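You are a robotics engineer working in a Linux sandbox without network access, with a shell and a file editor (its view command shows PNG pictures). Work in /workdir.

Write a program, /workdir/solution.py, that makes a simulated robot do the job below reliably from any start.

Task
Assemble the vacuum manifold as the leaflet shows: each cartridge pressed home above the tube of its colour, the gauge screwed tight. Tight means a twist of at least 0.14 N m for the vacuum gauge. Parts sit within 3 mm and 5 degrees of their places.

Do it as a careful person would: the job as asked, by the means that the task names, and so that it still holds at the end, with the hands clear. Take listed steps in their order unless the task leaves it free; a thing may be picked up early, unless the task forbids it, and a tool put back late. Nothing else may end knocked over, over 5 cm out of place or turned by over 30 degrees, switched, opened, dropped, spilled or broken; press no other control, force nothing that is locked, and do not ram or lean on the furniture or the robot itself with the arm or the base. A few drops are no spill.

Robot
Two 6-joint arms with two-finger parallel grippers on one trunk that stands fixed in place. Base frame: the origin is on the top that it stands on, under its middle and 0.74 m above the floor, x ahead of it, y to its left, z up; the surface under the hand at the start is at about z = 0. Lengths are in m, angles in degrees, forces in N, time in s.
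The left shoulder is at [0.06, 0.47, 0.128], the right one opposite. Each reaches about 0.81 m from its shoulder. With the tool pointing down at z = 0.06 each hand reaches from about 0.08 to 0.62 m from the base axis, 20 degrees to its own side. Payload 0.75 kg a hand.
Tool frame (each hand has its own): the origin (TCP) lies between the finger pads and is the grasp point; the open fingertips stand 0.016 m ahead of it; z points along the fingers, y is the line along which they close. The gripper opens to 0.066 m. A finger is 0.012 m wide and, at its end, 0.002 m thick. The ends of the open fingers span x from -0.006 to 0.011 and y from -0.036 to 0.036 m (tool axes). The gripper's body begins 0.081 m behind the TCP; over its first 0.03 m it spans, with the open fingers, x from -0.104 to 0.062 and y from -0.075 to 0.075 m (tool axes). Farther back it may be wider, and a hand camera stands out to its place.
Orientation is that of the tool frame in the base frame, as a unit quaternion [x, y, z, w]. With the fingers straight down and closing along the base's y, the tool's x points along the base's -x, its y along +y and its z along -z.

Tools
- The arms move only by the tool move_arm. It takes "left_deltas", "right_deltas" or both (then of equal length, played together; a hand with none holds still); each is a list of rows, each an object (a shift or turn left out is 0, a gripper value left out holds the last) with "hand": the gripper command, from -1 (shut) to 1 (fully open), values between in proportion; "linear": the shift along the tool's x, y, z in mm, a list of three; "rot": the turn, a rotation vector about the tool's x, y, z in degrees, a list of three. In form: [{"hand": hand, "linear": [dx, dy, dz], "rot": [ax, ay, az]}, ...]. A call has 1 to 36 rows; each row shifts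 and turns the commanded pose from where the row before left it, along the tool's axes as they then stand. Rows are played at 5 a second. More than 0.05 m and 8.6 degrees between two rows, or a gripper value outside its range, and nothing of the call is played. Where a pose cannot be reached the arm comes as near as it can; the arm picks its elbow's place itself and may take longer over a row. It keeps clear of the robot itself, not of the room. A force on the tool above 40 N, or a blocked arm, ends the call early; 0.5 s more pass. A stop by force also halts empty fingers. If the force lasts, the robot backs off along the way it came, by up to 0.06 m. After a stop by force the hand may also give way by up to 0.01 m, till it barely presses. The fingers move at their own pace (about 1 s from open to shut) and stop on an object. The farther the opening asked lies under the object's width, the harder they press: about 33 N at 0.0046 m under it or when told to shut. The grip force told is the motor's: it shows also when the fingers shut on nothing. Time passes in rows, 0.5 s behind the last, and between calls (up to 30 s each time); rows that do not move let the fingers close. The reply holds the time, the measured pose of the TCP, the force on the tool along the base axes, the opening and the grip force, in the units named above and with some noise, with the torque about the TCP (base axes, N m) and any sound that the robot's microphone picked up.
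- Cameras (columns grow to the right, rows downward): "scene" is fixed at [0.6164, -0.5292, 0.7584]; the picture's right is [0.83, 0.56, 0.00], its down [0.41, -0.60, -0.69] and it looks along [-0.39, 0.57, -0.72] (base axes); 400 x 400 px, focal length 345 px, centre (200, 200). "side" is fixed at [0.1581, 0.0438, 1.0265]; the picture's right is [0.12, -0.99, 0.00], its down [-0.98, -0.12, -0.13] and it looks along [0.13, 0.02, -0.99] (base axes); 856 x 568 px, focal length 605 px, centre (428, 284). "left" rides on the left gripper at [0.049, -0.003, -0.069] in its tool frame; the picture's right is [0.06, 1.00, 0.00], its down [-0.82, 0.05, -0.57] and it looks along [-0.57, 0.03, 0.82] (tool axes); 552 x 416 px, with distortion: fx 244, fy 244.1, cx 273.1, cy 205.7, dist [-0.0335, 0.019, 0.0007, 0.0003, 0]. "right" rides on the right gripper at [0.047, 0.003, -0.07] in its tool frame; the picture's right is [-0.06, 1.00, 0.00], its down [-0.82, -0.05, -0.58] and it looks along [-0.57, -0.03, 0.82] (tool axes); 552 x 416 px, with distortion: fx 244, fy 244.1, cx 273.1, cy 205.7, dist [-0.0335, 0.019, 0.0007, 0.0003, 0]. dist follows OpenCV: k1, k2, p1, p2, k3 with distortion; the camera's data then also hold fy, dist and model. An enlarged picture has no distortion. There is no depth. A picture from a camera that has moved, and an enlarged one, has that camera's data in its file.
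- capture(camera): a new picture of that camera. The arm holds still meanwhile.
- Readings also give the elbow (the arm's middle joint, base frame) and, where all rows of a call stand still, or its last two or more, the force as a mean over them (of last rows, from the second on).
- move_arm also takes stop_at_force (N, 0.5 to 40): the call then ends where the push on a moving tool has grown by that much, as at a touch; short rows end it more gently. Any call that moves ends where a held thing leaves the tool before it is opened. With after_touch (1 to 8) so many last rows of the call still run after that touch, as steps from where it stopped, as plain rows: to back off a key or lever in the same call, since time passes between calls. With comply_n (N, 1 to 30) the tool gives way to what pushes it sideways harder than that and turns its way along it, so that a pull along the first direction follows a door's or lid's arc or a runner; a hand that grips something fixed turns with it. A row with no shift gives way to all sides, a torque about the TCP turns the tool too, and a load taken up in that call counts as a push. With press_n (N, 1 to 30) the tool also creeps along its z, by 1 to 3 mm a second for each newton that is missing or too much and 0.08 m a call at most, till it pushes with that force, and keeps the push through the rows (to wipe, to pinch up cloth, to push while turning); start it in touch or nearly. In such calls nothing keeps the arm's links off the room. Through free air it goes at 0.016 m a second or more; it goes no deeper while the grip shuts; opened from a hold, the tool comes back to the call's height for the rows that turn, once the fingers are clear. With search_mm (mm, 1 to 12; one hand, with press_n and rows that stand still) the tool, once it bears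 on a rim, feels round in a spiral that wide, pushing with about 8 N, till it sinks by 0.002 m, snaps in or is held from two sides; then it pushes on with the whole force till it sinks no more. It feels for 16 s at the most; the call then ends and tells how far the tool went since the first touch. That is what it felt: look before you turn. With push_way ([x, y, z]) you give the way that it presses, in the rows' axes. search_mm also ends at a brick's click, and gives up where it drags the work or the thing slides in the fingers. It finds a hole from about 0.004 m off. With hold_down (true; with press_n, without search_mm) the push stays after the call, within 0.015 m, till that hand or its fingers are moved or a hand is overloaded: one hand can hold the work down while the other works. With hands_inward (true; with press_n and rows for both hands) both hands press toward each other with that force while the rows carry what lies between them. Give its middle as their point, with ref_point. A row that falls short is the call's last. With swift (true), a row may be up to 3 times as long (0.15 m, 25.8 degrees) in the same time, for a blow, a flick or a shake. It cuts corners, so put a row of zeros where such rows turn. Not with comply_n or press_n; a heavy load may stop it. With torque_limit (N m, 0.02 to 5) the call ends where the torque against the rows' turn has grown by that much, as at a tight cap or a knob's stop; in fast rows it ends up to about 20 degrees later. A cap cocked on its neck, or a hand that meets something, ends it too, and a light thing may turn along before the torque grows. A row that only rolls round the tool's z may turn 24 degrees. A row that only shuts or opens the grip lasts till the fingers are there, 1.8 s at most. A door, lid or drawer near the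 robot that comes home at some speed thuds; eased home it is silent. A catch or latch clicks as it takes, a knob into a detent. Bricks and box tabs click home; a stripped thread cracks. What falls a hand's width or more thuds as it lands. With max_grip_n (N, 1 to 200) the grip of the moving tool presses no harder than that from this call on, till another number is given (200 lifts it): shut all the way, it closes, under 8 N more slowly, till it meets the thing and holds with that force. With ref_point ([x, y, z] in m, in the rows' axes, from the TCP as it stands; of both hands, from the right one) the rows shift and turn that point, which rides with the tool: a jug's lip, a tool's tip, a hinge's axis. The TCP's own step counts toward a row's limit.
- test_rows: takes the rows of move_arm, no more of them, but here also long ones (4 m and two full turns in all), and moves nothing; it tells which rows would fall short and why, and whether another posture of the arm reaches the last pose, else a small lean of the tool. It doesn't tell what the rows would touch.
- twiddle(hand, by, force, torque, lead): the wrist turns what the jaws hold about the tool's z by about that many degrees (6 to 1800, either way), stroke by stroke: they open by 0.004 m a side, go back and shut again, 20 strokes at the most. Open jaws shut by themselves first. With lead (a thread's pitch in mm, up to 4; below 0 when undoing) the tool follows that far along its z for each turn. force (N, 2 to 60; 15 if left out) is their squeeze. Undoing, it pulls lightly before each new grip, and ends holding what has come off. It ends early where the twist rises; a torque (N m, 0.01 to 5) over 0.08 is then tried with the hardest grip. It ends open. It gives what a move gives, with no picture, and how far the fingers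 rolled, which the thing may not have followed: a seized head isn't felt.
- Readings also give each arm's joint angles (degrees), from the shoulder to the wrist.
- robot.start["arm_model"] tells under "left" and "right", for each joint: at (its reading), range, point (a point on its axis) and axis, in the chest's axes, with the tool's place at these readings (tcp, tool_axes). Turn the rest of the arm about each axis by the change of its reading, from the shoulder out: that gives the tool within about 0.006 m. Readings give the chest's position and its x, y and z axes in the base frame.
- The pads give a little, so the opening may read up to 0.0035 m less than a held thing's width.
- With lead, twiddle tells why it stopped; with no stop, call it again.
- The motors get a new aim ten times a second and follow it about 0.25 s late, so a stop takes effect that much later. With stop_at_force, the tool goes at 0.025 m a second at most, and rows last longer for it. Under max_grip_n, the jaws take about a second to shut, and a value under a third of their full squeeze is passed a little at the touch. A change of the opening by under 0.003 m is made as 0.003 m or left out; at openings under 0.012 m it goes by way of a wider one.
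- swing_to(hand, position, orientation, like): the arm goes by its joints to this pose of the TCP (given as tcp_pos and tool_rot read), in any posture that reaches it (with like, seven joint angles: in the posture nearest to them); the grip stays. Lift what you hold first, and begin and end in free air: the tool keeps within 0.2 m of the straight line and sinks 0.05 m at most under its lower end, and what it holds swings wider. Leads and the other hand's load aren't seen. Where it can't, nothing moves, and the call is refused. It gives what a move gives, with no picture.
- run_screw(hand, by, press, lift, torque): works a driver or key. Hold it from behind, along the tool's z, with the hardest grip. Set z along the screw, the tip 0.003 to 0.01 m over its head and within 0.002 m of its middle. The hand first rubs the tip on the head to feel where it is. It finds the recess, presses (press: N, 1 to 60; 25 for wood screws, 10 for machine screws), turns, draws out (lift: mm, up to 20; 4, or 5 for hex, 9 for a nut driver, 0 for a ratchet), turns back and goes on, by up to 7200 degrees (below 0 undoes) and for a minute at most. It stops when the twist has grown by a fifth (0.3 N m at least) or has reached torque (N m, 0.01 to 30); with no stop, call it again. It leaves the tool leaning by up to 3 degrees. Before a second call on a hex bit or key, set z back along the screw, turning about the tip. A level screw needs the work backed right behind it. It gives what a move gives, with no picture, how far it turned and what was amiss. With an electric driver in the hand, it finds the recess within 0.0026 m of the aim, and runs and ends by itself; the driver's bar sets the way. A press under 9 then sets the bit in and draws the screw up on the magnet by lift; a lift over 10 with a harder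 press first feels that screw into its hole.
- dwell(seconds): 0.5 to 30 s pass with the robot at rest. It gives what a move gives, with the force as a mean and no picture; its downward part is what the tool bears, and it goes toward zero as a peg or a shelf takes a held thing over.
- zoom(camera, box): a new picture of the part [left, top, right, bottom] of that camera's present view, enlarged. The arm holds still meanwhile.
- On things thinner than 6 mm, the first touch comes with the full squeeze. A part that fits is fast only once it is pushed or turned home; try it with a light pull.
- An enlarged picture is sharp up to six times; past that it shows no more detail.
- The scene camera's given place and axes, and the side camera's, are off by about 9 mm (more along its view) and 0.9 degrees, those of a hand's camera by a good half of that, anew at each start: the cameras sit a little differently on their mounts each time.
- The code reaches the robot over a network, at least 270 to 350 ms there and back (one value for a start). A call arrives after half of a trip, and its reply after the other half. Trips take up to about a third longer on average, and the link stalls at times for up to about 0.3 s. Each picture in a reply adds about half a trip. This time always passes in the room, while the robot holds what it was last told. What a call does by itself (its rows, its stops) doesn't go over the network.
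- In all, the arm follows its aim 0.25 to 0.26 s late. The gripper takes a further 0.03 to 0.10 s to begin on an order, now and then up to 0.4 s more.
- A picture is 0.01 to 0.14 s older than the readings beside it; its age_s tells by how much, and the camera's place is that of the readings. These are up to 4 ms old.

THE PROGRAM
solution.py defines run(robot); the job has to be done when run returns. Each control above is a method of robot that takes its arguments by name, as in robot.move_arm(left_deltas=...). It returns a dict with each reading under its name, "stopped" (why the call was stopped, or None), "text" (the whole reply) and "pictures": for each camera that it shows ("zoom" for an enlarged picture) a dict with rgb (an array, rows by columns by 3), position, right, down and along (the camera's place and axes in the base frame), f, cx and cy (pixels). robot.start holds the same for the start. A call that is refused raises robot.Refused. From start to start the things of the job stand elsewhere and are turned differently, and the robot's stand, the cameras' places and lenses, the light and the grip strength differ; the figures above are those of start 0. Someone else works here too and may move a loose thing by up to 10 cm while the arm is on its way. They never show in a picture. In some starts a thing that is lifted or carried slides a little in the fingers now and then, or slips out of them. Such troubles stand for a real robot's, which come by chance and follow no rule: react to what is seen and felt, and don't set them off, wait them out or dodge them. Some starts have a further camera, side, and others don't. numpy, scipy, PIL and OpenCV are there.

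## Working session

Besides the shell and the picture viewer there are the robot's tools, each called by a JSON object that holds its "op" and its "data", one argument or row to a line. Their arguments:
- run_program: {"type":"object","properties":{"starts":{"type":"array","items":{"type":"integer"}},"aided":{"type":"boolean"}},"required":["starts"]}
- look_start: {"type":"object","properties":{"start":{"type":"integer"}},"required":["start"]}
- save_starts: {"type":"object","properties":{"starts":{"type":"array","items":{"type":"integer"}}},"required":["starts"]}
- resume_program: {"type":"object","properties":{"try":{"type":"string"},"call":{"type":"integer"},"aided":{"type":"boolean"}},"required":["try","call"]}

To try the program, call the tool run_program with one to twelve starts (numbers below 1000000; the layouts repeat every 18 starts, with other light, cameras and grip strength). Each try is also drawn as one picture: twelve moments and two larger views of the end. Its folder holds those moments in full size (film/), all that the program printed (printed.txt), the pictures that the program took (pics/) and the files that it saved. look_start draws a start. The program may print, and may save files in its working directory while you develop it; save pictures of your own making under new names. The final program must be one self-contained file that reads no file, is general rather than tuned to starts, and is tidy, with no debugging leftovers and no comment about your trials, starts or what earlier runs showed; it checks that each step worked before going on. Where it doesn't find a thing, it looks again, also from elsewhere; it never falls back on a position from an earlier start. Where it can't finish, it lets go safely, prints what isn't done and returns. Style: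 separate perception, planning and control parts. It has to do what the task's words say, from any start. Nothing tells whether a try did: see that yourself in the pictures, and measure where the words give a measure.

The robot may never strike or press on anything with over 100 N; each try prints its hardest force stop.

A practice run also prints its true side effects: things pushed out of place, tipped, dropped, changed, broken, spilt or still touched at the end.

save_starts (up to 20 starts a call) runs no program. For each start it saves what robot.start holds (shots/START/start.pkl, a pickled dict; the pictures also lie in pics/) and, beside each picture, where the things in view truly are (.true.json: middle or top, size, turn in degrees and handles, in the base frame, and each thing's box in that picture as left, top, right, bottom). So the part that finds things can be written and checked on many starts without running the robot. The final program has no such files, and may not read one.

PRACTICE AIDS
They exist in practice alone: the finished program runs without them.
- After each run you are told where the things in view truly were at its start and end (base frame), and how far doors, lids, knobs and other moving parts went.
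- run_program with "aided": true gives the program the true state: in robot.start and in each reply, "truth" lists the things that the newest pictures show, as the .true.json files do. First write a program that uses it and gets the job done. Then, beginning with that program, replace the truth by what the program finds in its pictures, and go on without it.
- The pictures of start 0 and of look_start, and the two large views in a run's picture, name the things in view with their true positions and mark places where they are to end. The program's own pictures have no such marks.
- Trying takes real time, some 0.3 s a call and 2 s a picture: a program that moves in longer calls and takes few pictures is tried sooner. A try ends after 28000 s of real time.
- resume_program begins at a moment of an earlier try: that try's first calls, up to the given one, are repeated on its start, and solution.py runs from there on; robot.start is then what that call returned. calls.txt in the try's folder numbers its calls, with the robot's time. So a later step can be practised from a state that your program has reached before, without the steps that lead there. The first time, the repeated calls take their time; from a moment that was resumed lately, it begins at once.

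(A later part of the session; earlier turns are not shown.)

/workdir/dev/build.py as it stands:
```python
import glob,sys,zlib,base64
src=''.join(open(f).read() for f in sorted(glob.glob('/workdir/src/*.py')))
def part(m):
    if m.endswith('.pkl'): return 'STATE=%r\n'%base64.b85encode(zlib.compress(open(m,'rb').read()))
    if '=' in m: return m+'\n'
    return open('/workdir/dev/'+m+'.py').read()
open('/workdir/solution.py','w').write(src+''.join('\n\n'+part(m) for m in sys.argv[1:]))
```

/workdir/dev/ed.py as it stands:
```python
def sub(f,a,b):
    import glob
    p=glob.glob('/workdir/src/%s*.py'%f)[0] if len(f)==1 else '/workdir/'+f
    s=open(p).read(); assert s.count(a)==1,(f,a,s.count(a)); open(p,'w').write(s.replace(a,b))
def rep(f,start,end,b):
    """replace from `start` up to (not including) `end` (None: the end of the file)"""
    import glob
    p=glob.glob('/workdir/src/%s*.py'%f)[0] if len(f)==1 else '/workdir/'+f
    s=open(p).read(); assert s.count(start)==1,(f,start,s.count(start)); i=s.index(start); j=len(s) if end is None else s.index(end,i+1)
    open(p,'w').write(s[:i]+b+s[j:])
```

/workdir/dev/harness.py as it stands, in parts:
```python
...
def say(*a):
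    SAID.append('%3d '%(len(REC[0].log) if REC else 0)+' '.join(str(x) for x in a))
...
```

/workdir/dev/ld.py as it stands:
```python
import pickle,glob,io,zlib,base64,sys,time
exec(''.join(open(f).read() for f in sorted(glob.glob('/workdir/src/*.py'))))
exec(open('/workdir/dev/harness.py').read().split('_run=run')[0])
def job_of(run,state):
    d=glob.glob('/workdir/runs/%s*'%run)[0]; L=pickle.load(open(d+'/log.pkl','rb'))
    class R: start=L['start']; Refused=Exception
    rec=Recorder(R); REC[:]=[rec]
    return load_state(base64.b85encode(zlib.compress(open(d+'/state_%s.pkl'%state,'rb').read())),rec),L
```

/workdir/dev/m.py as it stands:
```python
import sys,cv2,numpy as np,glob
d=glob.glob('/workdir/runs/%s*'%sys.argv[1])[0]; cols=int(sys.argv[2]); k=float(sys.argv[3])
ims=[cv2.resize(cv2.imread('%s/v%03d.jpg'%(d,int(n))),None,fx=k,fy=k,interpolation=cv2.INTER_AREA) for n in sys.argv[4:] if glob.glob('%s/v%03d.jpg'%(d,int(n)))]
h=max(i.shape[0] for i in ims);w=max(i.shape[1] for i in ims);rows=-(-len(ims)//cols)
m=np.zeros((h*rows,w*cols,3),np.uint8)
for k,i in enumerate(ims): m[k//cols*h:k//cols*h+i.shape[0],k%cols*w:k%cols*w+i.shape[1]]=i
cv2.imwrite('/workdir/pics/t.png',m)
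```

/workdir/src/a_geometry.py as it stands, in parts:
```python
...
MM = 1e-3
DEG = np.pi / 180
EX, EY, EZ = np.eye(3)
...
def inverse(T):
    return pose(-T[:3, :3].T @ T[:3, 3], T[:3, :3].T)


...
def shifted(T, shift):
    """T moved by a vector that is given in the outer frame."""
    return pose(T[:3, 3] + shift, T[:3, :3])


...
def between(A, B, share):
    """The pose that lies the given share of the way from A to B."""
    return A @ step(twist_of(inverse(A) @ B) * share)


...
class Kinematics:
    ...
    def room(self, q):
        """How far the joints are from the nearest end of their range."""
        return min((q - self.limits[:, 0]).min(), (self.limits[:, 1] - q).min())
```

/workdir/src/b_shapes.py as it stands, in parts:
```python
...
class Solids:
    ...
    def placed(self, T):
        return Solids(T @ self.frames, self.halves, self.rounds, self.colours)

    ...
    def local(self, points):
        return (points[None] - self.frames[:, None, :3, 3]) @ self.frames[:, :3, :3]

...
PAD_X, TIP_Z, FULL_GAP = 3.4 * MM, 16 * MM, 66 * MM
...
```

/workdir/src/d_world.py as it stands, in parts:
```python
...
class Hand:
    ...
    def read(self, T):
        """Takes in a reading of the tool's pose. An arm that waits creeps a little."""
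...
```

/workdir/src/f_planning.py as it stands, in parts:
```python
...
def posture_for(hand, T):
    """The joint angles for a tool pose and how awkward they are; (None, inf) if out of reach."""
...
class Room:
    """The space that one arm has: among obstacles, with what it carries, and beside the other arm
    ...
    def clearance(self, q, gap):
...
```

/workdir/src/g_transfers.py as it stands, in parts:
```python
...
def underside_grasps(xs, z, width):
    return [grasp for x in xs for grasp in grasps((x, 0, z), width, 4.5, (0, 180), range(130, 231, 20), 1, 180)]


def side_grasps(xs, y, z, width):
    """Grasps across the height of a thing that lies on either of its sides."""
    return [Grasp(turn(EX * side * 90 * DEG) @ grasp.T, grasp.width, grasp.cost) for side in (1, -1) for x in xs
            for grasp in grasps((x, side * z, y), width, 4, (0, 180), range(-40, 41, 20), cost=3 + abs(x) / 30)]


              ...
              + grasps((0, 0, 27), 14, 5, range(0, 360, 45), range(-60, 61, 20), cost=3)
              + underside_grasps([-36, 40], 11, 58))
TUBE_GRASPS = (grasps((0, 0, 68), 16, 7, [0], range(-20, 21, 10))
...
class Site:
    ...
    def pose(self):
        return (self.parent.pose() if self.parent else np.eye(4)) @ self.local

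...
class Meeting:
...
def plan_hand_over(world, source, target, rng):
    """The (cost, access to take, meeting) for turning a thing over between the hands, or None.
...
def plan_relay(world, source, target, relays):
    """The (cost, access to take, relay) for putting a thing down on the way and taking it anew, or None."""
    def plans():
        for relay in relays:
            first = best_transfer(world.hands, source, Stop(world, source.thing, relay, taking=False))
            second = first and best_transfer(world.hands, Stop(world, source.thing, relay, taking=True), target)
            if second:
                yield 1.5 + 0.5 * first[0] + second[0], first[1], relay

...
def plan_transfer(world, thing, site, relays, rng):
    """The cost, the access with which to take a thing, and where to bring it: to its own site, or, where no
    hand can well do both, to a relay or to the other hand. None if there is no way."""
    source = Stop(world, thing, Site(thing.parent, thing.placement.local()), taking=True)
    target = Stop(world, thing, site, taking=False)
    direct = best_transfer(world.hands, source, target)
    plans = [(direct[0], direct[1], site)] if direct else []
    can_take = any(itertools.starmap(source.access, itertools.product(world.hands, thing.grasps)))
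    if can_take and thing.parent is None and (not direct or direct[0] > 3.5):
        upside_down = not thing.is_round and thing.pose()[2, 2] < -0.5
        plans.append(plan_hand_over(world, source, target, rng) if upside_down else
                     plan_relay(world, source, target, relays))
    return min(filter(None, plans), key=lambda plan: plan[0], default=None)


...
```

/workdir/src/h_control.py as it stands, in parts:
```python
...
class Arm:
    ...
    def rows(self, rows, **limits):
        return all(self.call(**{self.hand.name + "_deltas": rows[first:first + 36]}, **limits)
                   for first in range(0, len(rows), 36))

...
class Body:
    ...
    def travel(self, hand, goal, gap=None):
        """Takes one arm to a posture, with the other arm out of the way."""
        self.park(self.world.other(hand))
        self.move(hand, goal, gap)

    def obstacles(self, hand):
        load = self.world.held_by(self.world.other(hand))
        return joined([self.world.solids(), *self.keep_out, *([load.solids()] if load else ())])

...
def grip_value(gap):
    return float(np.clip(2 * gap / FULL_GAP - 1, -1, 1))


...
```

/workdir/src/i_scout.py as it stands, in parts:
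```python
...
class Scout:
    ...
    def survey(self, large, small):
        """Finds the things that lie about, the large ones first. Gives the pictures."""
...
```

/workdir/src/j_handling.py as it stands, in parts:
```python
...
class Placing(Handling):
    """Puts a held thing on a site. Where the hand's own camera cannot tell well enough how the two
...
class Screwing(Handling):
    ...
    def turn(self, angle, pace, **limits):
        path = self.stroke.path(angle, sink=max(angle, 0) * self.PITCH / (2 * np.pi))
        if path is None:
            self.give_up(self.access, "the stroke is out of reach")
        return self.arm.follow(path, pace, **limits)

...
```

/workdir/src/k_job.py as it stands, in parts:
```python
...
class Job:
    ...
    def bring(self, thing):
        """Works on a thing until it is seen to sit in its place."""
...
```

```bash
cd /workdir; cat > /tmp/e.py <<'EOF'
exec(open('/workdir/dev/ed.py').read())
rep('g','        upside_down = not thing.is_round','    return min(filter(None, plans)','''        upright = 1 if thing.is_round else thing.pose()[2, 2]
        plans.append(upright > -0.5 and plan_relay(world, source, target, relays)
                     or upright < 0.5 and plan_hand_over(world, source, target, rng))
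''')
sub('g','''              + underside_grasps([-36, 40], 11, 58))''','''              + side_grasps([-36, 0, 40], 27, 13, 10) + underside_grasps([-36, 40], 11, 58))''')
EOF
python3 /tmp/e.py; export OMP_NUM_THREADS=1 OPENBLAS_NUM_THREADS=1; (timeout 570 python3 dev/mc4.py rack '[1,2]' 4 > /tmp/a.txt 2>&1 &  timeout 570 python3 dev/mc4.py lid '[0,0,1,2,3,4,5]' 6 > /tmp/b.txt 2>&1; wait); grep "NONE\|Meet\|^0\|^1" /tmp/a.txt; cat /tmp/b.txt
```

```text
start88 1:2.4 l w30 Site 1s | 1:3.3 l w45 Meeting 10s | 1:3.2 l w45 Meeting 11s | 2:5.6 l w45 Site 10s
start89 2:2.9 l w30 Site 2s | 2:2.5 l w30 direct 0s | 2:2.8 l w30 Site 2s | 1:3.3 l w45 Meeting 13s
start90 1:5.4 l w30 Site 19s | 2:5.0 l w45 Meeting 9s | 2:2.1 l w30 Site 1s | 2:1.9 l w30 Site 1s
1.0 72
start84 3:3.5 l w58 Meeting 2s | 4:4.4 l w14 Site 2s | 2:3.5 l w58 Meeting 2s | 1:1.9 l w58 Meeting 2s | 5:4.6 l w14 Site 2s | 3:5.3 l w10 Meeting 3s
start85 4:4.9 r w14 direct 38s | 3:3.6 l w58 Meeting 2s | 5:4.2 l w14 Site 2s | 0:0.4 l w58 direct 0s | 3:5.5 l w10 Meeting 3s | 5:3.9 l w14 Site 2s
start86 5:4.6 l w14 Site 2s | 5:4.8 l w14 Site 2s | 0:1.2 l w58 direct 0s | 2:3.8 l w58 Meeting 3s | 1:2.1 l w58 Meeting 2s | 3:3.6 l w58 Meeting 2s
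start87 2:5.3 r w10 Meeting 2s | 2:5.3 l w58 Meeting 2s | 0:0.4 l w58 direct 0s | 3:5.4 l w58 Meeting 2s | 1:2.0 r w58 Meeting 2s | 1:3.7 l w58 Meeting 2s
start88 0:0.4 l w58 direct 0s | 2:3.6 l w58 Meeting 2s | 2:3.5 l w58 Meeting 2s | 0:0.4 l w58 direct 0s | 0:0.4 l w58 direct 1s | 3:3.4 l w58 Meeting 3s
start89 1:2.4 l w58 Meeting 2s | 4:4.4 l w14 Site 3s | 0:0.5 l w58 direct 0s | 4:5.2 l w10 Meeting 62s | 1:2.3 l w58 Meeting 2s | 0:3.0 l w14 direct 0s
start90 1:2.6 l w58 Meeting 2s | 5:4.7 l w14 Site 2s | 5:4.2 l w14 Site 2s | 4:4.2 l w14 direct 2s | 1:2.6 l w58 Meeting 2s | 0:0.7 l w58 direct 0s
start91 0:0.8 l w58 direct 0s | 4:5.0 l w10 Meeting 82s | 0:0.8 l w58 direct 0s | 1:2.1 l w58 Meeting 3s | 3:3.6 l w58 Meeting 2s | 0:0.8 l w58 direct 0s
start92 2:3.8 l w58 Meeting 3s | 0:0.4 l w58 direct 0s | 0:0.4 l w58 direct 0s | 0:0.4 l w58 direct 1s | 5:5.7 l w14 direct 19s | 4:3.3 l w14 direct 0s
start93 5:4.3 l w14 Site 2s | 0:0.4 l w58 direct 0s | 1:1.9 l w58 Meeting 3s | 4:4.7 l w10 Meeting 83s | 5:3.8 l w14 Site 2s | 3:3.5 l w58 Meeting 3s
start94 0:0.4 l w58 direct 0s | 4:4.9 l w14 direct 15s | 5:3.9 l w14 Site 2s | 4:3.8 l w14 Site 2s | 2:3.7 l w58 Meeting 3s | 1:1.9 l w58 Meeting 3s
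start95 5:3.8 l w14 Site 2s | 0:0.6 l w58 direct 0s | 3:5.4 l w58 Meeting 2s | 3:5.6 l w58 Meeting 2s | 1:NONE 0s | 0:0.7 l w58 direct 0s
start100 4:4.9 l w10 Meeting 116s | 3:5.3 l w10 Meeting 2s | 1:1.8 l w58 Meeting 2s | 0:1.0 r w58 direct 0s | 2:3.5 l w58 Meeting 2s | 3:3.6 l w58 Meeting 2s
start101 2:3.7 l w58 Meeting 2s | 2:3.8 l w58 Meeting 2s | 2:3.5 l w58 Meeting 2s | 0:0.6 r w58 direct 0s | 0:3.1 r w14 direct 0s | 2:3.6 l w58 Meeting 3s
```

```bash
cd /workdir; cat > /tmp/e.py <<'EOF'
exec(open('/workdir/dev/ed.py').read())
sub('g','''side_grasps([-36, 0, 40], 27, 13, 10) + underside''','''underside''')
EOF
python3 /tmp/e.py; cat > dev/tumble.py <<'EOF'
_hover=Placing.hover; TUMBLE={}
def _tumble(s):
    th=s.thing
    if th.name in TUMBLE:
        lo,hi=TUMBLE.pop(th.name); rng=np.random.default_rng(int(abs(REC[0].start['left_tcp_pos'][0])*1e4)+SEED+len(th.name))
        a,b=th.pose(),s.site.pose(); room=Room(s.world,s.hand,s.body.obstacles(s.hand),th.shape.placed(th.placement.local()))
        for _ in range(3000):
            T=between(a,shifted(b,EZ*0.05),rng.uniform(0,FAR)); T[2,3]=rng.uniform(0.06,0.15); T[:2,3]+=rng.normal(0,0.02,2)
            roll=rng.choice([-1,1])*rng.uniform(lo,hi); T=T@turn(EX*roll*DEG)
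            q,c=posture_for(s.hand,T@inverse(th.placement.local()))
            if c<2 and room.clearance(q,FULL_GAP)>0.015: break
        else: return _hover(s)
        s.body.travel(s.hand,q); say('PROVOKED DROP',th.name,'roll %.0f'%roll,T[:3,3]/MM)
        s.arm.rows([{'hand':grip_value(min(th.width+0.012,FULL_GAP))}]); s.arm.rows([{'hand':-1}])
    return _hover(s)
Placing.hover=_tumble
def _short(s):
    s.survey()
    for n in SHORT: s.bring(getattr(s,n))
Job.assemble=_short
TUMBLE.update(ROLLS)
EOF
python3 dev/build.py harness SEED=0 FAR=0.7 'SHORT=["rack"]' 'ROLLS={"rack":(45,80)}' tumble
```

```text
(no output)
```

{"op": "run_program", "data": {
  "starts": [84,88,89,90,92,100,102,113]
}}

```text
start 84: the program ran to its end; ended at 331 s after 141 calls; force stops 0; side effects: none; picture: runs/046_start84/film.png
truly, at the start (base frame, m): manifold tank middle [0.326, -0.07, 0.053], turned -78.0 degrees; collection rack middle [0.466, 0.041, 0.042], turned 102.0 degrees; manifold lid middle [0.241, 0.242, 0.016], turned 158.0 degrees; red collection tube middle [0.393, -0.332, 0.042], turned -77.0 degrees; yellow collection tube middle [0.404, -0.381, 0.042], turned -77.0 degrees; blue collection tube middle [0.381, -0.283, 0.042], turned -77.0 degrees; vacuum gauge middle [0.446, -0.428, 0.04], turned -77.0 degrees; red cartridge middle [0.49, -0.116, 0.008], turned -115.0 degrees; yellow cartridge middle [0.176, -0.09, 0.009], turned 145.0 degrees; blue cartridge middle [0.209, -0.202, 0.009], turned -122.0 degrees; cartridge stand middle [0.429, -0.355, 0.016], turned -77.0 degrees; top plate middle [0.325, 0.765, 0.014], turned -84.0 degrees; purple sodium ball middle [0.375, 0.862, 0.034], turned -90.0 degrees; leaflet middle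 [0.654, -0.022, 0.133], turned -89.0 degrees; green chloride ball middle [0.315, 0.862, 0.034], turned -90.0 degrees
truly, at the end (base frame, m): manifold tank middle [0.326, -0.07, 0.053], turned -78.0 degrees; collection rack middle [0.325, -0.06, 0.056], turned -78.0 degrees; manifold lid middle [0.241, 0.242, 0.016], turned 158.0 degrees; red collection tube middle [0.393, -0.332, 0.042], turned -77.0 degrees; yellow collection tube middle [0.404, -0.381, 0.042], turned -77.0 degrees; blue collection tube middle [0.381, -0.283, 0.042], turned -77.0 degrees; vacuum gauge middle [0.446, -0.428, 0.04], turned -77.0 degrees; red cartridge middle [0.49, -0.116, 0.008], turned -115.0 degrees; yellow cartridge middle [0.176, -0.09, 0.009], turned 145.0 degrees; blue cartridge middle [0.209, -0.202, 0.009], turned -122.0 degrees; cartridge stand middle [0.429, -0.355, 0.016], turned -77.0 degrees; top plate middle [0.325, 0.765, 0.014], turned -84.0 degrees; green chloride ball middle [0.315, 0.862, 0.034], turned -90.0 degrees; purple sodium ball middle [0.375, 0.862, 0.034], turned -90.0 degrees
The manifold is assembled.

start 88: the program ran to its end; ended at 249 s after 107 calls; force stops 0; side effects: none; picture: runs/046_start88/film.png
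truly, at the start (base frame, m): manifold tank middle [0.207, -0.017, 0.053], turned -154.0 degrees; collection rack middle [0.348, 0.168, 0.042], turned 7.0 degrees; manifold lid middle [0.177, 0.219, 0.016], turned 75.0 degrees; red collection tube middle [0.245, -0.309, 0.042], turned -83.0 degrees; yellow collection tube middle [0.251, -0.359, 0.042], turned -83.0 degrees; blue collection tube middle [0.238, -0.26, 0.042], turned -83.0 degrees; vacuum gauge middle [0.287, -0.41, 0.04], turned -83.0 degrees; red cartridge middle [0.302, -0.144, 0.009], turned -99.0 degrees; yellow cartridge middle [0.177, -0.158, 0.009], turned 24.0 degrees; blue cartridge middle [0.392, -0.076, 0.009], turned 161.0 degrees; cartridge stand middle [0.278, -0.335, 0.016], turned -83.0 degrees
truly, at the end (base frame, m): manifold tank middle [0.207, -0.017, 0.053], turned -154.0 degrees; collection rack middle [0.217, -0.011, 0.056], turned -154.0 degrees; manifold lid middle [0.177, 0.219, 0.016], turned 75.0 degrees; red collection tube middle [0.245, -0.309, 0.042], turned -83.0 degrees; yellow collection tube middle [0.251, -0.359, 0.042], turned -83.0 degrees; blue collection tube middle [0.238, -0.26, 0.042], turned -83.0 degrees; vacuum gauge middle [0.287, -0.41, 0.04], turned -83.0 degrees; red cartridge middle [0.302, -0.144, 0.009], turned -99.0 degrees; yellow cartridge middle [0.177, -0.158, 0.009], turned 24.0 degrees; blue cartridge middle [0.392, -0.076, 0.009], turned 161.0 degrees; cartridge stand middle [0.278, -0.335, 0.016], turned -83.0 degrees; top plate middle [0.275, 0.815, 0.014], turned -84.0 degrees
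The manifold is assembled.

start 89: the program ran to its end; ended at 268 s after 132 calls; force stops 1, the hardest at 40 N; side effects: none; picture: runs/046_start89/film.png
truly, at the start (base frame, m): manifold tank middle [0.284, 0.045, 0.053], turned -88.0 degrees; collection rack middle [0.154, 0.231, 0.042], turned 6.0 degrees; manifold lid middle [0.144, 0.061, 0.016], turned 89.0 degrees; red collection tube middle [0.267, -0.211, 0.042], turned -89.0 degrees; yellow collection tube middle [0.268, -0.261, 0.042], turned -89.0 degrees; blue collection tube middle [0.266, -0.161, 0.042], turned -89.0 degrees; vacuum gauge middle [0.298, -0.316, 0.04], turned -89.0 degrees; red cartridge middle [0.148, -0.15, 0.009], turned -130.0 degrees; yellow cartridge middle [0.429, 0.054, 0.009], turned -2.0 degrees; blue cartridge middle [0.416, 0.169, 0.009], turned 69.0 degrees; cartridge stand middle [0.297, -0.241, 0.016], turned -89.0 degrees; leaflet middle [0.587, 0.184, 0.133], turned -88.0 degrees
truly, at the end (base frame, m): manifold tank middle [0.284, 0.045, 0.053], turned -88.0 degrees; collection rack middle [0.284, 0.057, 0.056], turned -88.0 degrees; manifold lid middle [0.144, 0.061, 0.016], turned 89.0 degrees; red collection tube middle [0.267, -0.211, 0.042], turned -89.0 degrees; yellow collection tube middle [0.268, -0.261, 0.042], turned -89.0 degrees; blue collection tube middle [0.266, -0.161, 0.042], turned -89.0 degrees; vacuum gauge middle [0.298, -0.316, 0.04], turned -89.0 degrees; red cartridge middle [0.148, -0.15, 0.009], turned -130.0 degrees; yellow cartridge middle [0.429, 0.054, 0.009], turned -2.0 degrees; blue cartridge middle [0.416, 0.169, 0.009], turned 69.0 degrees; cartridge stand middle [0.297, -0.241, 0.016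], turned -89.0 degrees; glassware stand middle [0.165, -0.83, 0.017], turned -90.0 degrees
The manifold is assembled.

start 90: the program ran to its end; ended at 343 s after 168 calls; force stops 0; side effects: none; picture: runs/046_start90/film.png
truly, at the start (base frame, m): manifold tank middle [0.391, 0.036, 0.053], turned 95.0 degrees; collection rack middle [0.508, 0.219, 0.042], turned 94.0 degrees; manifold lid middle [0.276, 0.257, 0.016], turned -95.0 degrees; red collection tube middle [0.287, -0.218, 0.042], turned -84.0 degrees; yellow collection tube middle [0.292, -0.268, 0.042], turned -84.0 degrees; blue collection tube middle [0.282, -0.168, 0.042], turned -84.0 degrees; vacuum gauge middle [0.327, -0.32, 0.04], turned -84.0 degrees; red cartridge middle [0.285, -0.063, 0.009], turned 41.0 degrees; yellow cartridge middle [0.273, 0.076, 0.008], turned 50.0 degrees; blue cartridge middle [0.473, -0.055, 0.009], turned 89.0 degrees; cartridge stand middle [0.32, -0.245, 0.016], turned -84.0 degrees; leaflet middle [0.659, 0.108, 0.133], turned -92.0 degrees
truly, at the end (base frame, m): manifold tank middle [0.391, 0.036, 0.053], turned 95.0 degrees; collection rack middle [0.392, 0.025, 0.056], turned 95.0 degrees; manifold lid middle [0.276, 0.257, 0.016], turned -95.0 degrees; red collection tube middle [0.287, -0.218, 0.042], turned -84.0 degrees; yellow collection tube middle [0.292, -0.268, 0.042], turned -84.0 degrees; blue collection tube middle [0.282, -0.168, 0.042], turned -84.0 degrees; vacuum gauge middle [0.327, -0.32, 0.04], turned -84.0 degrees; red cartridge middle [0.285, -0.063, 0.009], turned 41.0 degrees; yellow cartridge middle [0.273, 0.076, 0.008], turned 50.0 degrees; blue cartridge middle [0.473, -0.055, 0.009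], turned 89.0 degrees; cartridge stand middle [0.32, -0.245, 0.016], turned -84.0 degrees; top plate middle [0.325, 0.865, 0.014], turned -84.0 degrees; glassware stand middle [0.215, -0.88, 0.017], turned -90.0 degrees
The manifold is assembled.

start 92: the program ran to its end; ended at 464 s after 153 calls; force stops 0; side effects: none; picture: runs/046_start92/film.png
truly, at the start (base frame, m): manifold tank middle [0.267, 0.031, 0.053], turned -109.0 degrees; collection rack middle [0.337, 0.336, 0.042], turned -63.0 degrees; manifold lid middle [0.059, 0.256, 0.016], turned 31.0 degrees; red collection tube middle [0.206, -0.255, 0.042], turned -76.0 degrees; yellow collection tube middle [0.219, -0.303, 0.042], turned -76.0 degrees; blue collection tube middle [0.194, -0.206, 0.042], turned -76.0 degrees; vacuum gauge middle [0.261, -0.349, 0.04], turned -76.0 degrees; red cartridge middle [0.127, 0.0, 0.009], turned 169.0 degrees; yellow cartridge middle [0.067, -0.275, 0.009], turned 71.0 degrees; blue cartridge middle [0.388, -0.1, 0.009], turned 98.0 degrees; cartridge stand middle [0.243, -0.276, 0.016], turned -76.0 degrees; leaflet middle [0.56, -0.042, 0.133], turned -96.0 degrees
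truly, at the end (base frame, m): manifold tank middle [0.267, 0.031, 0.053], turned -109.0 degrees; collection rack middle [0.269, 0.043, 0.056], turned -109.0 degrees; manifold lid middle [0.059, 0.256, 0.016], turned 31.0 degrees; red collection tube middle [0.206, -0.255, 0.042], turned -76.0 degrees; yellow collection tube middle [0.219, -0.303, 0.042], turned -76.0 degrees; blue collection tube middle [0.194, -0.206, 0.042], turned -76.0 degrees; vacuum gauge middle [0.261, -0.349, 0.04], turned -76.0 degrees; red cartridge middle [0.127, 0.0, 0.009], turned 169.0 degrees; yellow cartridge middle [0.067, -0.275, 0.009], turned 71.0 degrees; blue cartridge middle [0.388, -0.1, 0.009], turned 98.0 degrees; cartridge stand middle [0.243, -0.276, 0.016], turned -76.0 degrees; top plate middle [0.225, 0.815, 0.014], turned -84.0 degrees; purple sodium ball middle [0.275, 0.912, 0.034], turned -90.0 degrees
The manifold is assembled.

start 100: the program ran to its end; ended at 363 s after 157 calls; force stops 0; side effects: none; picture: runs/046_start100/film.png
truly, at the start (base frame, m): manifold tank middle [0.252, -0.09, 0.053], turned 21.0 degrees; collection rack middle [0.299, 0.115, 0.042], turned 35.0 degrees; manifold lid middle [0.115, 0.126, 0.016], turned 80.0 degrees; red collection tube middle [0.215, -0.275, 0.042], turned -90.0 degrees; yellow collection tube middle [0.215, -0.325, 0.042], turned -90.0 degrees; blue collection tube middle [0.215, -0.225, 0.042], turned -90.0 degrees; vacuum gauge middle [0.245, -0.38, 0.04], turned -90.0 degrees; red cartridge middle [0.082, -0.228, 0.009], turned -165.0 degrees; yellow cartridge middle [0.381, -0.379, 0.009], turned -69.0 degrees; blue cartridge middle [0.363, -0.261, 0.009], turned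 49.0 degrees; cartridge stand middle [0.245, -0.305, 0.016], turned -90.0 degrees
truly, at the end (base frame, m): manifold tank middle [0.252, -0.09, 0.053], turned 21.0 degrees; collection rack middle [0.242, -0.093, 0.056], turned 21.0 degrees; manifold lid middle [0.115, 0.126, 0.016], turned 80.0 degrees; red collection tube middle [0.215, -0.275, 0.042], turned -90.0 degrees; yellow collection tube middle [0.215, -0.325, 0.042], turned -90.0 degrees; blue collection tube middle [0.215, -0.225, 0.042], turned -90.0 degrees; vacuum gauge middle [0.245, -0.38, 0.04], turned -90.0 degrees; red cartridge middle [0.082, -0.228, 0.009], turned -165.0 degrees; yellow cartridge middle [0.381, -0.379, 0.009], turned -69.0 degrees; blue cartridge middle [0.363, -0.261, 0.009], turned 49.0 degrees; cartridge stand middle [0.245, -0.305, 0.016], turned -90.0 degrees
The manifold is assembled.

start 102: the program ran to its end; ended at 368 s after 153 calls; force stops 0; side effects: none; picture: runs/046_start102/film.png
truly, at the start (base frame, m): manifold tank middle [0.326, -0.07, 0.053], turned -78.0 degrees; collection rack middle [0.466, 0.041, 0.042], turned 102.0 degrees; manifold lid middle [0.241, 0.242, 0.016], turned 158.0 degrees; red collection tube middle [0.393, -0.332, 0.042], turned -77.0 degrees; yellow collection tube middle [0.404, -0.381, 0.042], turned -77.0 degrees; blue collection tube middle [0.381, -0.283, 0.042], turned -77.0 degrees; vacuum gauge middle [0.446, -0.428, 0.04], turned -77.0 degrees; red cartridge middle [0.49, -0.116, 0.008], turned -115.0 degrees; yellow cartridge middle [0.176, -0.09, 0.009], turned 145.0 degrees; blue cartridge middle [0.209, -0.202, 0.009], turned -122.0 degrees; cartridge stand middle [0.429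, -0.355, 0.016], turned -77.0 degrees; leaflet middle [0.654, -0.022, 0.133], turned -89.0 degrees
truly, at the end (base frame, m): manifold tank middle [0.326, -0.07, 0.053], turned -78.0 degrees; collection rack middle [0.325, -0.06, 0.056], turned -78.0 degrees; manifold lid middle [0.241, 0.243, 0.016], turned 158.0 degrees; red collection tube middle [0.393, -0.332, 0.042], turned -77.0 degrees; yellow collection tube middle [0.404, -0.381, 0.042], turned -77.0 degrees; blue collection tube middle [0.381, -0.283, 0.042], turned -77.0 degrees; vacuum gauge middle [0.446, -0.428, 0.04], turned -77.0 degrees; red cartridge middle [0.49, -0.116, 0.008], turned -115.0 degrees; yellow cartridge middle [0.176, -0.09, 0.009], turned 145.0 degrees; blue cartridge middle [0.209, -0.202, 0.009], turned -122.0 degrees; cartridge stand middle [0.429, -0.355, 0.016], turned -77.0 degrees; top plate middle [0.325, 0.765, 0.014], turned -84.0 degrees; green chloride ball middle [0.315, 0.862, 0.034], turned -90.0 degrees; purple sodium ball middle [0.375, 0.862, 0.034], turned -90.0 degrees
The manifold is assembled.

start 113: the program ran to its end; ended at 198 s after 93 calls; force stops 0; side effects: none; picture: runs/046_start113/film.png
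truly, at the start (base frame, m): manifold tank middle [0.391, 0.137, 0.053], turned -98.0 degrees; collection rack middle [0.503, 0.381, 0.042], turned 41.0 degrees; manifold lid middle [0.157, 0.292, 0.016], turned -19.0 degrees; red collection tube middle [0.198, -0.06, 0.042], turned -104.0 degrees; yellow collection tube middle [0.186, -0.109, 0.042], turned -104.0 degrees; blue collection tube middle [0.211, -0.012, 0.042], turned -104.0 degrees; vacuum gauge middle [0.201, -0.169, 0.04], turned -104.0 degrees; red cartridge middle [0.386, -0.137, 0.009], turned 8.0 degrees; yellow cartridge middle [0.254, 0.135, 0.008], turned 117.0 degrees; blue cartridge middle [0.31, -0.051, 0.008], turned -45.0 degrees; cartridge stand middle [0.22, -0.097, 0.016], turned -104.0 degrees; leaflet middle [0.637, 0.03, 0.133], turned -85.0 degrees
truly, at the end (base frame, m): manifold tank middle [0.391, 0.137, 0.053], turned -98.0 degrees; collection rack middle [0.393, 0.148, 0.056], turned -98.0 degrees; manifold lid middle [0.157, 0.292, 0.016], turned -19.0 degrees; red collection tube middle [0.198, -0.06, 0.042], turned -104.0 degrees; yellow collection tube middle [0.186, -0.109, 0.042], turned -104.0 degrees; blue collection tube middle [0.211, -0.012, 0.042], turned -104.0 degrees; vacuum gauge middle [0.201, -0.169, 0.04], turned -104.0 degrees; red cartridge middle [0.386, -0.137, 0.009], turned 8.0 degrees; yellow cartridge middle [0.254, 0.135, 0.008], turned 117.0 degrees; blue cartridge middle [0.31, -0.051, 0.008], turned -45.0 degrees; glassware stand middle [0.215, -0.83, 0.017], turned -90.0 degrees
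The manifold is assembled.
```

```bash
cd /workdir; for s in 84 88 89 90 92 100 102 113; do echo "== $s"; grep "TROUBLE\|FIND\|VERIFY\|TAKE\|PUT\|PROVOKED\|HEARD\|STOPPED\|RECEIV\|choose rack [1-9F]\|PLACED" runs/046_start$s/notes.txt | tail -n +3 | cut -c1-110; done
```

```text
== 84
 50 PROVOKED DROP rack roll -66 [438.4  43.7 132.4]
 51    HEARD thud
 52 TROUBLE the rack slipped out of the fingers
 52 FIND rack t=113
 55 VERIFY rack t=118
 60 TAKE left rack t=132 lean -0 open 66 cost 0.0
 71 RECEIVE right t=169 lean 0 [array([45., 15., 62., 19., 70., 47.]), array([ 40.,  20.,  61.,  42.,  67., 13
 77   choose rack False  
 77 TROUBLE the rack does not show in the other hand
 77 PUT rack on None t=182 h 0 open 59 cost 0.3
 90 PLACED rack [ 3.2 -4.1 -0.2] tilt [55.7 13.4] 
 90 TAKE left rack t=209 lean 0 open 66 cost 0.0
 99 RECEIVE right t=241 lean 0 [array([  51.,    8.,   74.,   44.,   89., -143.]), array([75., -4., 86.,  7., 
112 RECEIVED 
112 PUT rack on tank t=266 h 0 open 44 cost 0.1
137 PLACED rack [ 1.7 -0.7 -1.2] tilt [-1.5 -0.3] 
== 88
 50 PROVOKED DROP rack roll -70 [334.6 112.3 145.4]
 51    HEARD thud
 52 TROUBLE the rack slipped out of the fingers
 52 FIND rack t=114
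 55   choose rack False  
 58 VERIFY rack t=153
 61 TAKE left rack t=161 lean 30 open 52 cost 0.3
 67 VERIFY rack t=176
 80   choose rack False  
 81   choose rack False  
 81 PUT rack on tank t=196 h 6 open 44 cost 1.9
102 PLACED rack [ 0.8  1.3 -1.1] tilt [ 0.  -0.2] 
== 89
 49 PROVOKED DROP rack roll -54 [145.4 206.5  98.6]
 51 TROUBLE the rack slipped out of the fingers
 51 FIND rack t=109
 55 VERIFY rack t=115
 58 TAKE left rack t=121 lean -90 open 52 cost 0.1
 67 PUT rack on None t=144 h 0 open 44 cost 0.6
 70   choose rack False  
 71   choose rack False  
 74    STOPPED: stopped in row 4 (left hand): the force on the tool passed its limit at 40 N (the readings are
 79 VERIFY rack t=166
 88 PLACED rack LOST 
 88 FIND rack t=189
 92 VERIFY rack t=194
 95 TAKE left rack t=204 lean 0 open 52 cost 0.0
104 PUT rack on tank t=218 h 0 open 44 cost 0.1
128 PLACED rack [ 1.   1.3 -1.4] tilt [-0.7 -0.2] 
== 90
 50 PROVOKED DROP rack roll -76 [460.1 166.8 135.8]
 51    HEARD thud
 52 TROUBLE the rack slipped out of the fingers
 52 FIND rack t=110
 55 VERIFY rack t=116
 58 TAKE left rack t=123 lean -0 open 66 cost 0.0
 64 VERIFY rack t=147
 76 RECEIVE right t=168 lean 30 [array([ 56., -17.,  96.,  17.,  70.,  32.]), array([72.,  9., 80., 41., 36., 
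 89 RECEIVED 
 89 PUT rack on tank t=193 h 6 open 12 cost 1.4
113 TROUBLE the rack is held up on its way down
113 PUT rack on None t=236 h 0 open 22 cost 0.0
127 PLACED rack [ 0.8  1.8 -0.2] tilt [ 0.5 -0.4] 
127 TAKE right rack t=263 lean 30 open 30 cost 0.0
137 PUT rack on tank t=278 h 6 open 12 cost 1.3
164 PLACED rack [-0.1 -0.3 -1.4] tilt [-0.2 -0.4] 
== 92
 51 TROUBLE the rack is not where it was
 51 FIND rack t=104
 55 VERIFY rack t=110
 58 TAKE left rack t=117 lean 0 open 52 cost 0.0
 68 PUT rack on tank t=136 h 0 open 44 cost 0.0
 70 PROVOKED DROP rack roll 54 [255.5 224.6 133.3]
 72 TROUBLE the rack slipped out of the fingers
 72 FIND rack t=145
 75   choose rack False  
 78   choose rack False  
 81   choose rack False  
 84   choose rack False  
 87   choose rack False  
 90   choose rack False  
 93 VERIFY rack t=348
 96 TAKE left rack t=355 lean 50 open 52 cost 0.3
105 PUT rack on None t=375 h 0 open 44 cost 0.1
116 PLACED rack [-1.3  1.4 -0.1] tilt [ 0.  -0.3] 
116 TAKE left rack t=398 lean 0 open 52 cost 0.0
125 PUT rack on tank t=412 h 0 open 44 cost 0.0
149 PLACED rack [-1.   1.1 -1. ] tilt [-0.   0.1] 
== 100
 50 PROVOKED DROP rack roll -58 [303.9 121.6 137. ]
 51    HEARD thud
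 52 TROUBLE the rack slipped out of the fingers
 52 FIND rack t=116
 55   choose rack False  
 60 VERIFY rack t=163
 65 TAKE left rack t=176 lean 70 open 52 cost 0.1
 74 PUT rack on None t=206 h 0 open 44 cost 0.1
 85 PLACED rack [-1.4 -0.  -0.8] tilt [-25.5 -51.3] 
 85 TAKE left rack t=228 lean 30 open 52 cost 0.2
 91 VERIFY rack t=240
104   choose rack False  
105   choose rack False  
105 PUT rack on None t=262 h 0 open 44 cost 0.0
116 PLACED rack [ 0.3 -0.6 -0.2] tilt [-0.7  0.1] 
116 TAKE left rack t=286 lean -20 open 52 cost 0.0
125   choose rack False  
126   choose rack False  
126 PUT rack on tank t=301 h 0 open 44 cost 0.2
153 PLACED rack [ 0.8  0.7 -1.2] tilt [ 0.1 -0.1] 
== 102
 48   choose rack False  
 48 PUT rack on None t=107 h 0 open 44 cost 0.0
 51 PROVOKED DROP rack roll -70 [232.1 100.  130.5]
 52    HEARD thud
 53 TROUBLE the rack slipped out of the fingers
 53 FIND rack t=123
 59 VERIFY rack t=135
 64 TAKE left rack t=177 lean 30 open 52 cost 1.4
 68 VERIFY rack t=184
 79 TROUBLE the rack is not where it was
 79 FIND rack t=208
 84 VERIFY rack t=219
 89 TAKE left rack t=233 lean 50 open 52 cost 0.3
101 PUT rack on None t=259 h 0 open 44 cost 0.3
112 PLACED rack [ 1.6  3.5 -0.4] tilt [-0.2 -0.1] 
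112 TAKE right rack t=284 lean 0 open 52 cost 0.0
123 PUT rack on tank t=307 h 0 open 44 cost 0.1
149 PLACED rack [ 2.3 -0.3 -1.6] tilt [-1.8 -0.4] 
== 113
 49 PROVOKED DROP rack roll -70 [440.4 270.3 142.4]
 50    HEARD thud
 51 TROUBLE the rack slipped out of the fingers
 51 FIND rack t=111
 54 VERIFY rack t=115
 57 TAKE left rack t=123 lean 30 open 52 cost 0.3
 66   choose rack False  
 67   choose rack False  
 67 PUT rack on tank t=141 h 6 open 44 cost 1.8
 89 PLACED rack [ 2.1  0.1 -1.1] tilt [-1.3  0.2] 
```

```bash
cd /workdir; sed -n '/TAKE left rack t=121/,/FIND rack t=189/p' runs/046_start89/notes.txt | cut -c1-150; python3 dev/m.py 046_start89 3 0.47 60 62 67 70 71 79
```

```text
 58 TAKE left rack t=121 lean -90 open 52 cost 0.1
 61   l see rack q0.74 n153 moved [-0.2 -0.2 -1. ] [ 0.1  0.  -0.1]
 62   slide 38: off [-0.1 -0.7  1.8] 0.5° F [-0.1 -0.7  4.9]
 63   l see rack q0.78 n126 moved [ 0.4  0.2 -0.5] [ 0.   0.1 -0. ]
 64   slide 24: off [ 1.  -0.4  1. ] 0.2° F [ 0.5 -1.7  4.4]
 65   grip 0 -> 29.3 32.9
 66   slide 35: off [-2.4  2.5 -2.9] 0.6° F [ 1.2  0.2 -7.6]
 67   choose rack 0 slid [-0.3  1.6  0.5] [ 1.1  0.2 -0.4] 
 67 PUT rack on None t=144 h 0 open 44 cost 0.6
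 70   choose rack False  
 71   choose rack False  
 73   slide 18: off [  3.3 -12.9   7.3] 3.0° F [  4.1 -34.9  19.1]
 74    STOPPED: stopped in row 4 (left hand): the force on the tool passed its limit at 40 N (the readings are from after the 
 74   slide 38: off [  3.5 -11.1  27. ] 3.4° F [ 1.1  1.6 -8.2]
 75   slide 29: off [-1.3 -2.1  2.2] 2.2° F [3.5 6.2 7.9]
 76   slide 0: off [-0.3 -0.7 -0.2] 0.2° F [ 1.3  3.1 -6.7]
 77   grip 44 -> 44.1 0.1
 78   slide 60: off [ 0.6 -1.6  5.6] 1.1° F [5.9 5.9 3.2]
 79 VERIFY rack t=166
 82   l MISS rack q0.16 n308
 82   l MISS rack q0.15 n323
 85   l MISS rack q0.12 n235
 85   l MISS rack q0.13 n237
 88   l MISS rack q0.17 n237
 88   l MISS rack q0.82 n239
 88 PLACED rack LOST 
 88 FIND rack t=189
```

View /workdir/pics/t.png

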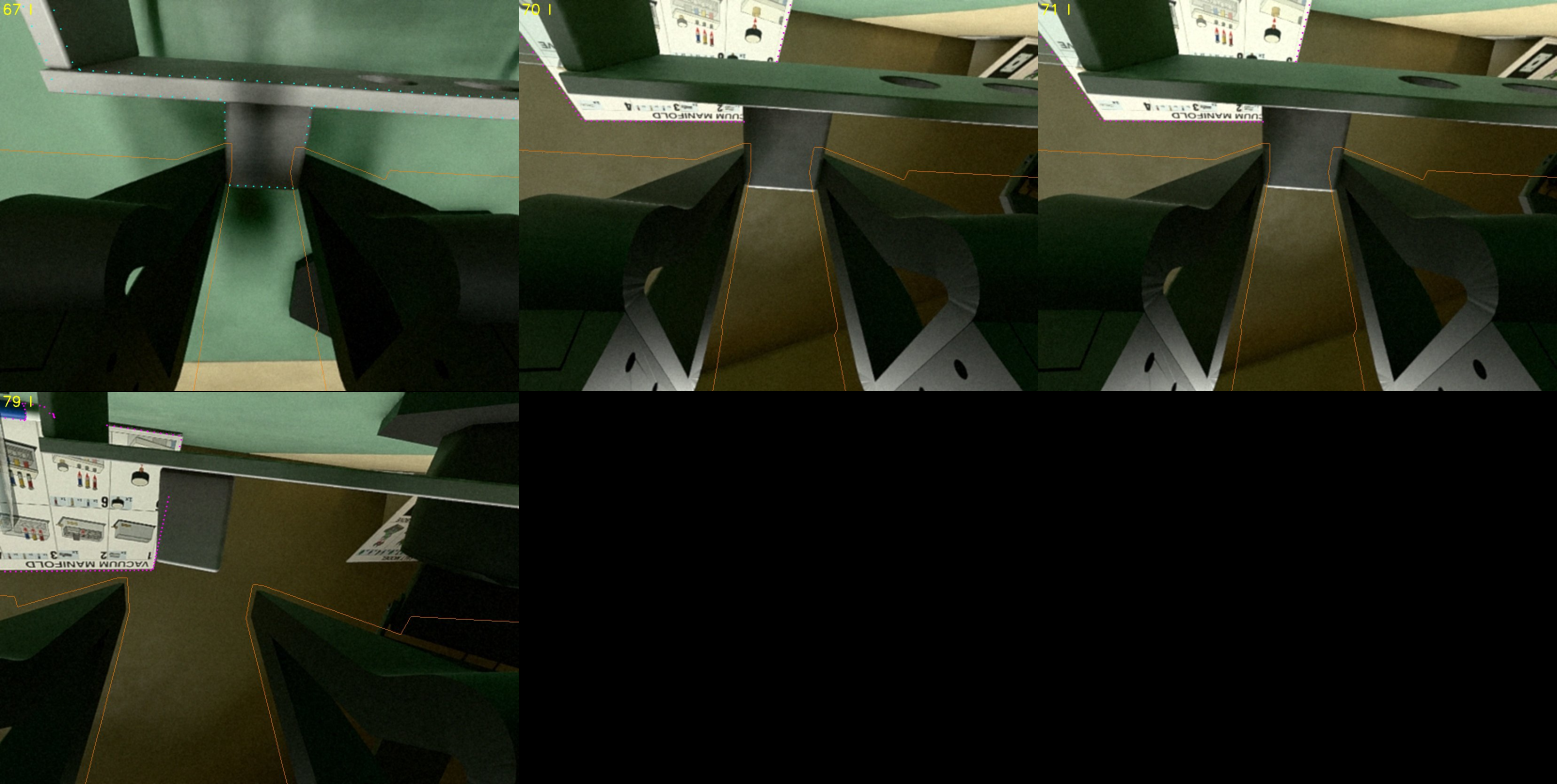

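```bash
cd /workdir; cat > /tmp/q.py <<'EOF'
import pickle,numpy as np
L=pickle.load(open('/workdir/runs/046_start89/log.pkl','rb'))
for i in range(67,79):
    n,kw,r=L['log'][i]
    if n=='move_arm': print(i+1,len(kw.get('left_deltas',[])),r['time_s'],r['left_tcp_pos'],r['left_joint angles'],r['left_elbow'],r['left_contact_force'],r['left_ft_torque'])
print(L['log'][73][2]['text'][:900])
print([ (j['range']) for j in L['start']['arm_model']['left']['joints']] if 'joints' in L['start']['arm_model']['left'] else L['start']['arm_model']['left'])
EOF
python3 /tmp/q.py; ls runs/046_start89/film
```

```text
69 26 152.0 [0.084, 0.2388, 0.1195] [119.4, 23.8, 0.0, 123.6, -46.5, 111.8, 161.6] [-0.026, 0.3171, 0.3782] [-0.8, -19.7, 7.4] [0.04, -0.11, 0.48]
73 7 157.2 [0.0848, 0.2373, 0.1125] [119.6, 25.6, 0.0, 123.8, -47.1, 111.2, 161.7] [-0.0301, 0.3109, 0.3729] [4.1, -34.9, 19.1] [0.35, -0.18, 0.37]
74 9 158.7 [0.0851, 0.2392, 0.1041] [119.8, 27.1, 0.0, 124.2, -46.8, 110.4, 162.6] [-0.034, 0.3051, 0.368] [1.1, 1.6, -8.2] [-0.11, 0.23, 0.03]
75 6 160.7 [0.0803, 0.2484, 0.0793] [119.7, 29.6, 0.0, 123.5, -41.9, 106.9, 166.1] [-0.0391, 0.2961, 0.3589] [3.5, 6.2, 7.9] [0.0, 0.04, -0.16]
76 5 162.5 [0.08, 0.2477, 0.0791] [119.7, 29.6, 0.0, 123.3, -41.9, 107.0, 166.0] [-0.0391, 0.2961, 0.3589] [1.3, 3.1, -6.7] [-0.03, 0.14, 0.03]
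77 1 163.7 [0.0796, 0.2468, 0.0796] [119.7, 29.6, 0.0, 123.2, -41.9, 107.0, 165.8] [-0.0391, 0.2961, 0.3589] [0.5, 1.3, -5.9] [-0.05, 0.14, 0.05]
78 8 166.2 [0.0239, 0.2243, 0.0864] [125.2, 32.9, 0.0, 111.9, -38.0, 114.2, 163.6] [-0.0629, 0.2962, 0.3471] [5.9, 5.9, 3.2] [-0.16, 0.19, -0.15]
time_s: 158.7
left_tcp_pos: [0.0851, 0.2392, 0.1041]
left_tool_rot: [-0.124, 0.697, 0.086, 0.701]
left_contact_force: [1.1, 1.6, -8.2]
left_ft_torque: [-0.11, 0.23, 0.03]
left_finger_gap: 0.0281
left_grip_force: 33.3
left_joint angles: [119.8, 27.1, 0.0, 124.2, -46.8, 110.4, 162.6]
left_elbow: [-0.034, 0.3051, 0.368]
right_tcp_pos: [0.2699, -0.5409, 0.2842]
right_tool_rot: [0.022, 0.999, 0.001, -0.03]
right_contact_force: [0.0, 0.2, -0.9]
right_ft_torque: [0.0, -0.02, -0.01]
right_finger_gap: 0.0659
right_grip_force: 0.0
right_joint angles: [-17.8, -22.8, 0.0, 102.1, -1.0, 104.1, -15.6]
right_elbow: [0.0021, -0.451, 0.428]
left joints allow a turn about the tool's z of: [330.0, -10.0]
chest position: [-0.0, 0.0001, 0.1279]
chest axes: [[1.0, 0.0, 0.0], [0.0, 1.0, 0.0], [0.0, 0.0, 1.0]]
stops so far: 1, the hardest at 40 N
stopped in row 4 (left hand): the force on the tool passed its lim
{'at': [62.08, 33.79, 0.0, 29.32, 0.03, 117.89, 61.77], 'range': [[-175.0, 175.0], [-104.0, 70.0], [0.0, 0.0], [2.0, 178.0], [-175.0, 175.0], [-105.0, 126.0], [-175.0, 175.0]], 'point': [[0.06, 0.47, -0.048], [0.06, 0.47, 0.0], [0.06, 0.47, 0.0], [0.1613, 0.2789, 0.2162], [0.2448, 0.1212, 0.3067], [0.2866, 0.0424, 0.3519], [0.2857, 0.044, 0.2472]], 'axis': [[0.0, 0.0, -1.0], [0.8836, 0.4683, 0.0], [0.0, 0.0, 0.0], [0.8836, 0.4683, 0.0], [-0.4177, 0.788, -0.4522], [0.8837, 0.4681, -0.0005], [0.0086, -0.0153, 0.9998]], 'slides': [False, False, False, False, False, False, False], 'tcp': [0.285, 0.0455, 0.1522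], 'tool_axes': [[-1.0, 0.0047, 0.0079], [0.0048, 0.9999, 0.0152], [-0.0078, 0.0153, -0.9999]]}
00_0s.png
01_23s.png
02_45s.png
03_59s.png
04_85s.png
05_106s.png
06_128s.png
07_152s.png
08_181s.png
09_204s.png
10_240s.png
11_268s.png
```

View /workdir/runs/046_start89/film/07_152s.png

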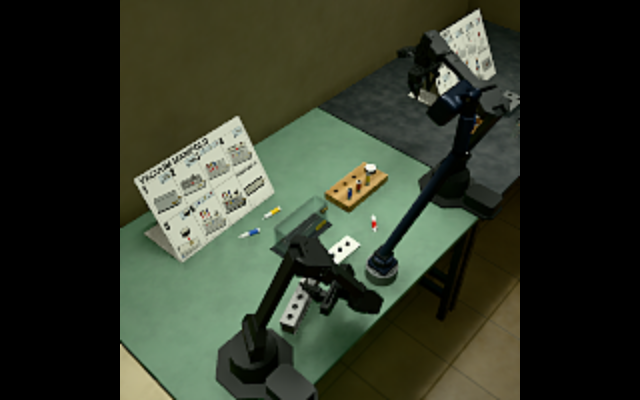

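```bash
cd /workdir; python3 dev/m.py 046_start92 3 0.47 74 75 77 78 80 81 92 93 96; ls runs/046_start92/v* | tr '\n' ' ' | sed 's#runs/046_start92/##g'; sed -n '/PROVOKED/,/TAKE/p' runs/046_start92/notes.txt | grep "rack" | cut -c1-120
```

```text
v005.jpg v008.jpg v011.jpg v014.jpg v017.jpg v023.jpg v026.jpg v029.jpg v032.jpg v035.jpg v041.jpg v042.jpg v045.jpg v048.jpg v051.jpg v055.jpg v058.jpg v061.jpg v063.jpg v068.jpg v075.jpg v078.jpg v081.jpg v084.jpg v087.jpg v090.jpg v093.jpg v096.jpg v099.jpg v101.jpg v105.jpg v108.jpg v109.jpg v116.jpg v119.jpg v121.jpg v125.jpg v128.jpg v129.jpg v131.jpg v134.jpg v135.jpg v136.jpg v139.jpg v140.jpg v148.jpg v149.jpg  70 PROVOKED DROP rack roll 54 [255.5 224.6 133.3]
 72 TROUBLE the rack slipped out of the fingers
 72 FIND rack t=145
 75   discover rack False 
 75   choose rack False  
 78   discover rack False 
 78   choose rack False  
 81   discover rack False 
 81   choose rack False  
 84   discover rack False 
 84   choose rack False  
 87   discover rack False 
 87   choose rack False  
 90   discover rack False 
 90   choose rack False  
 93   discover rack True [205.6 198.3  21.5] [ 46.1 -96.9 -96.9]
 93 VERIFY rack t=348
 96   l see rack q0.76 n413 moved [-0.8 -1.5 -1. ] [-0.2  0.2 -0.4]
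 96   choose rack 0 slid [ 0. -0. -0.] [-0. -0.  0.] 
 96 TAKE left rack t=355 lean 50 open 52 cost 0.3
```

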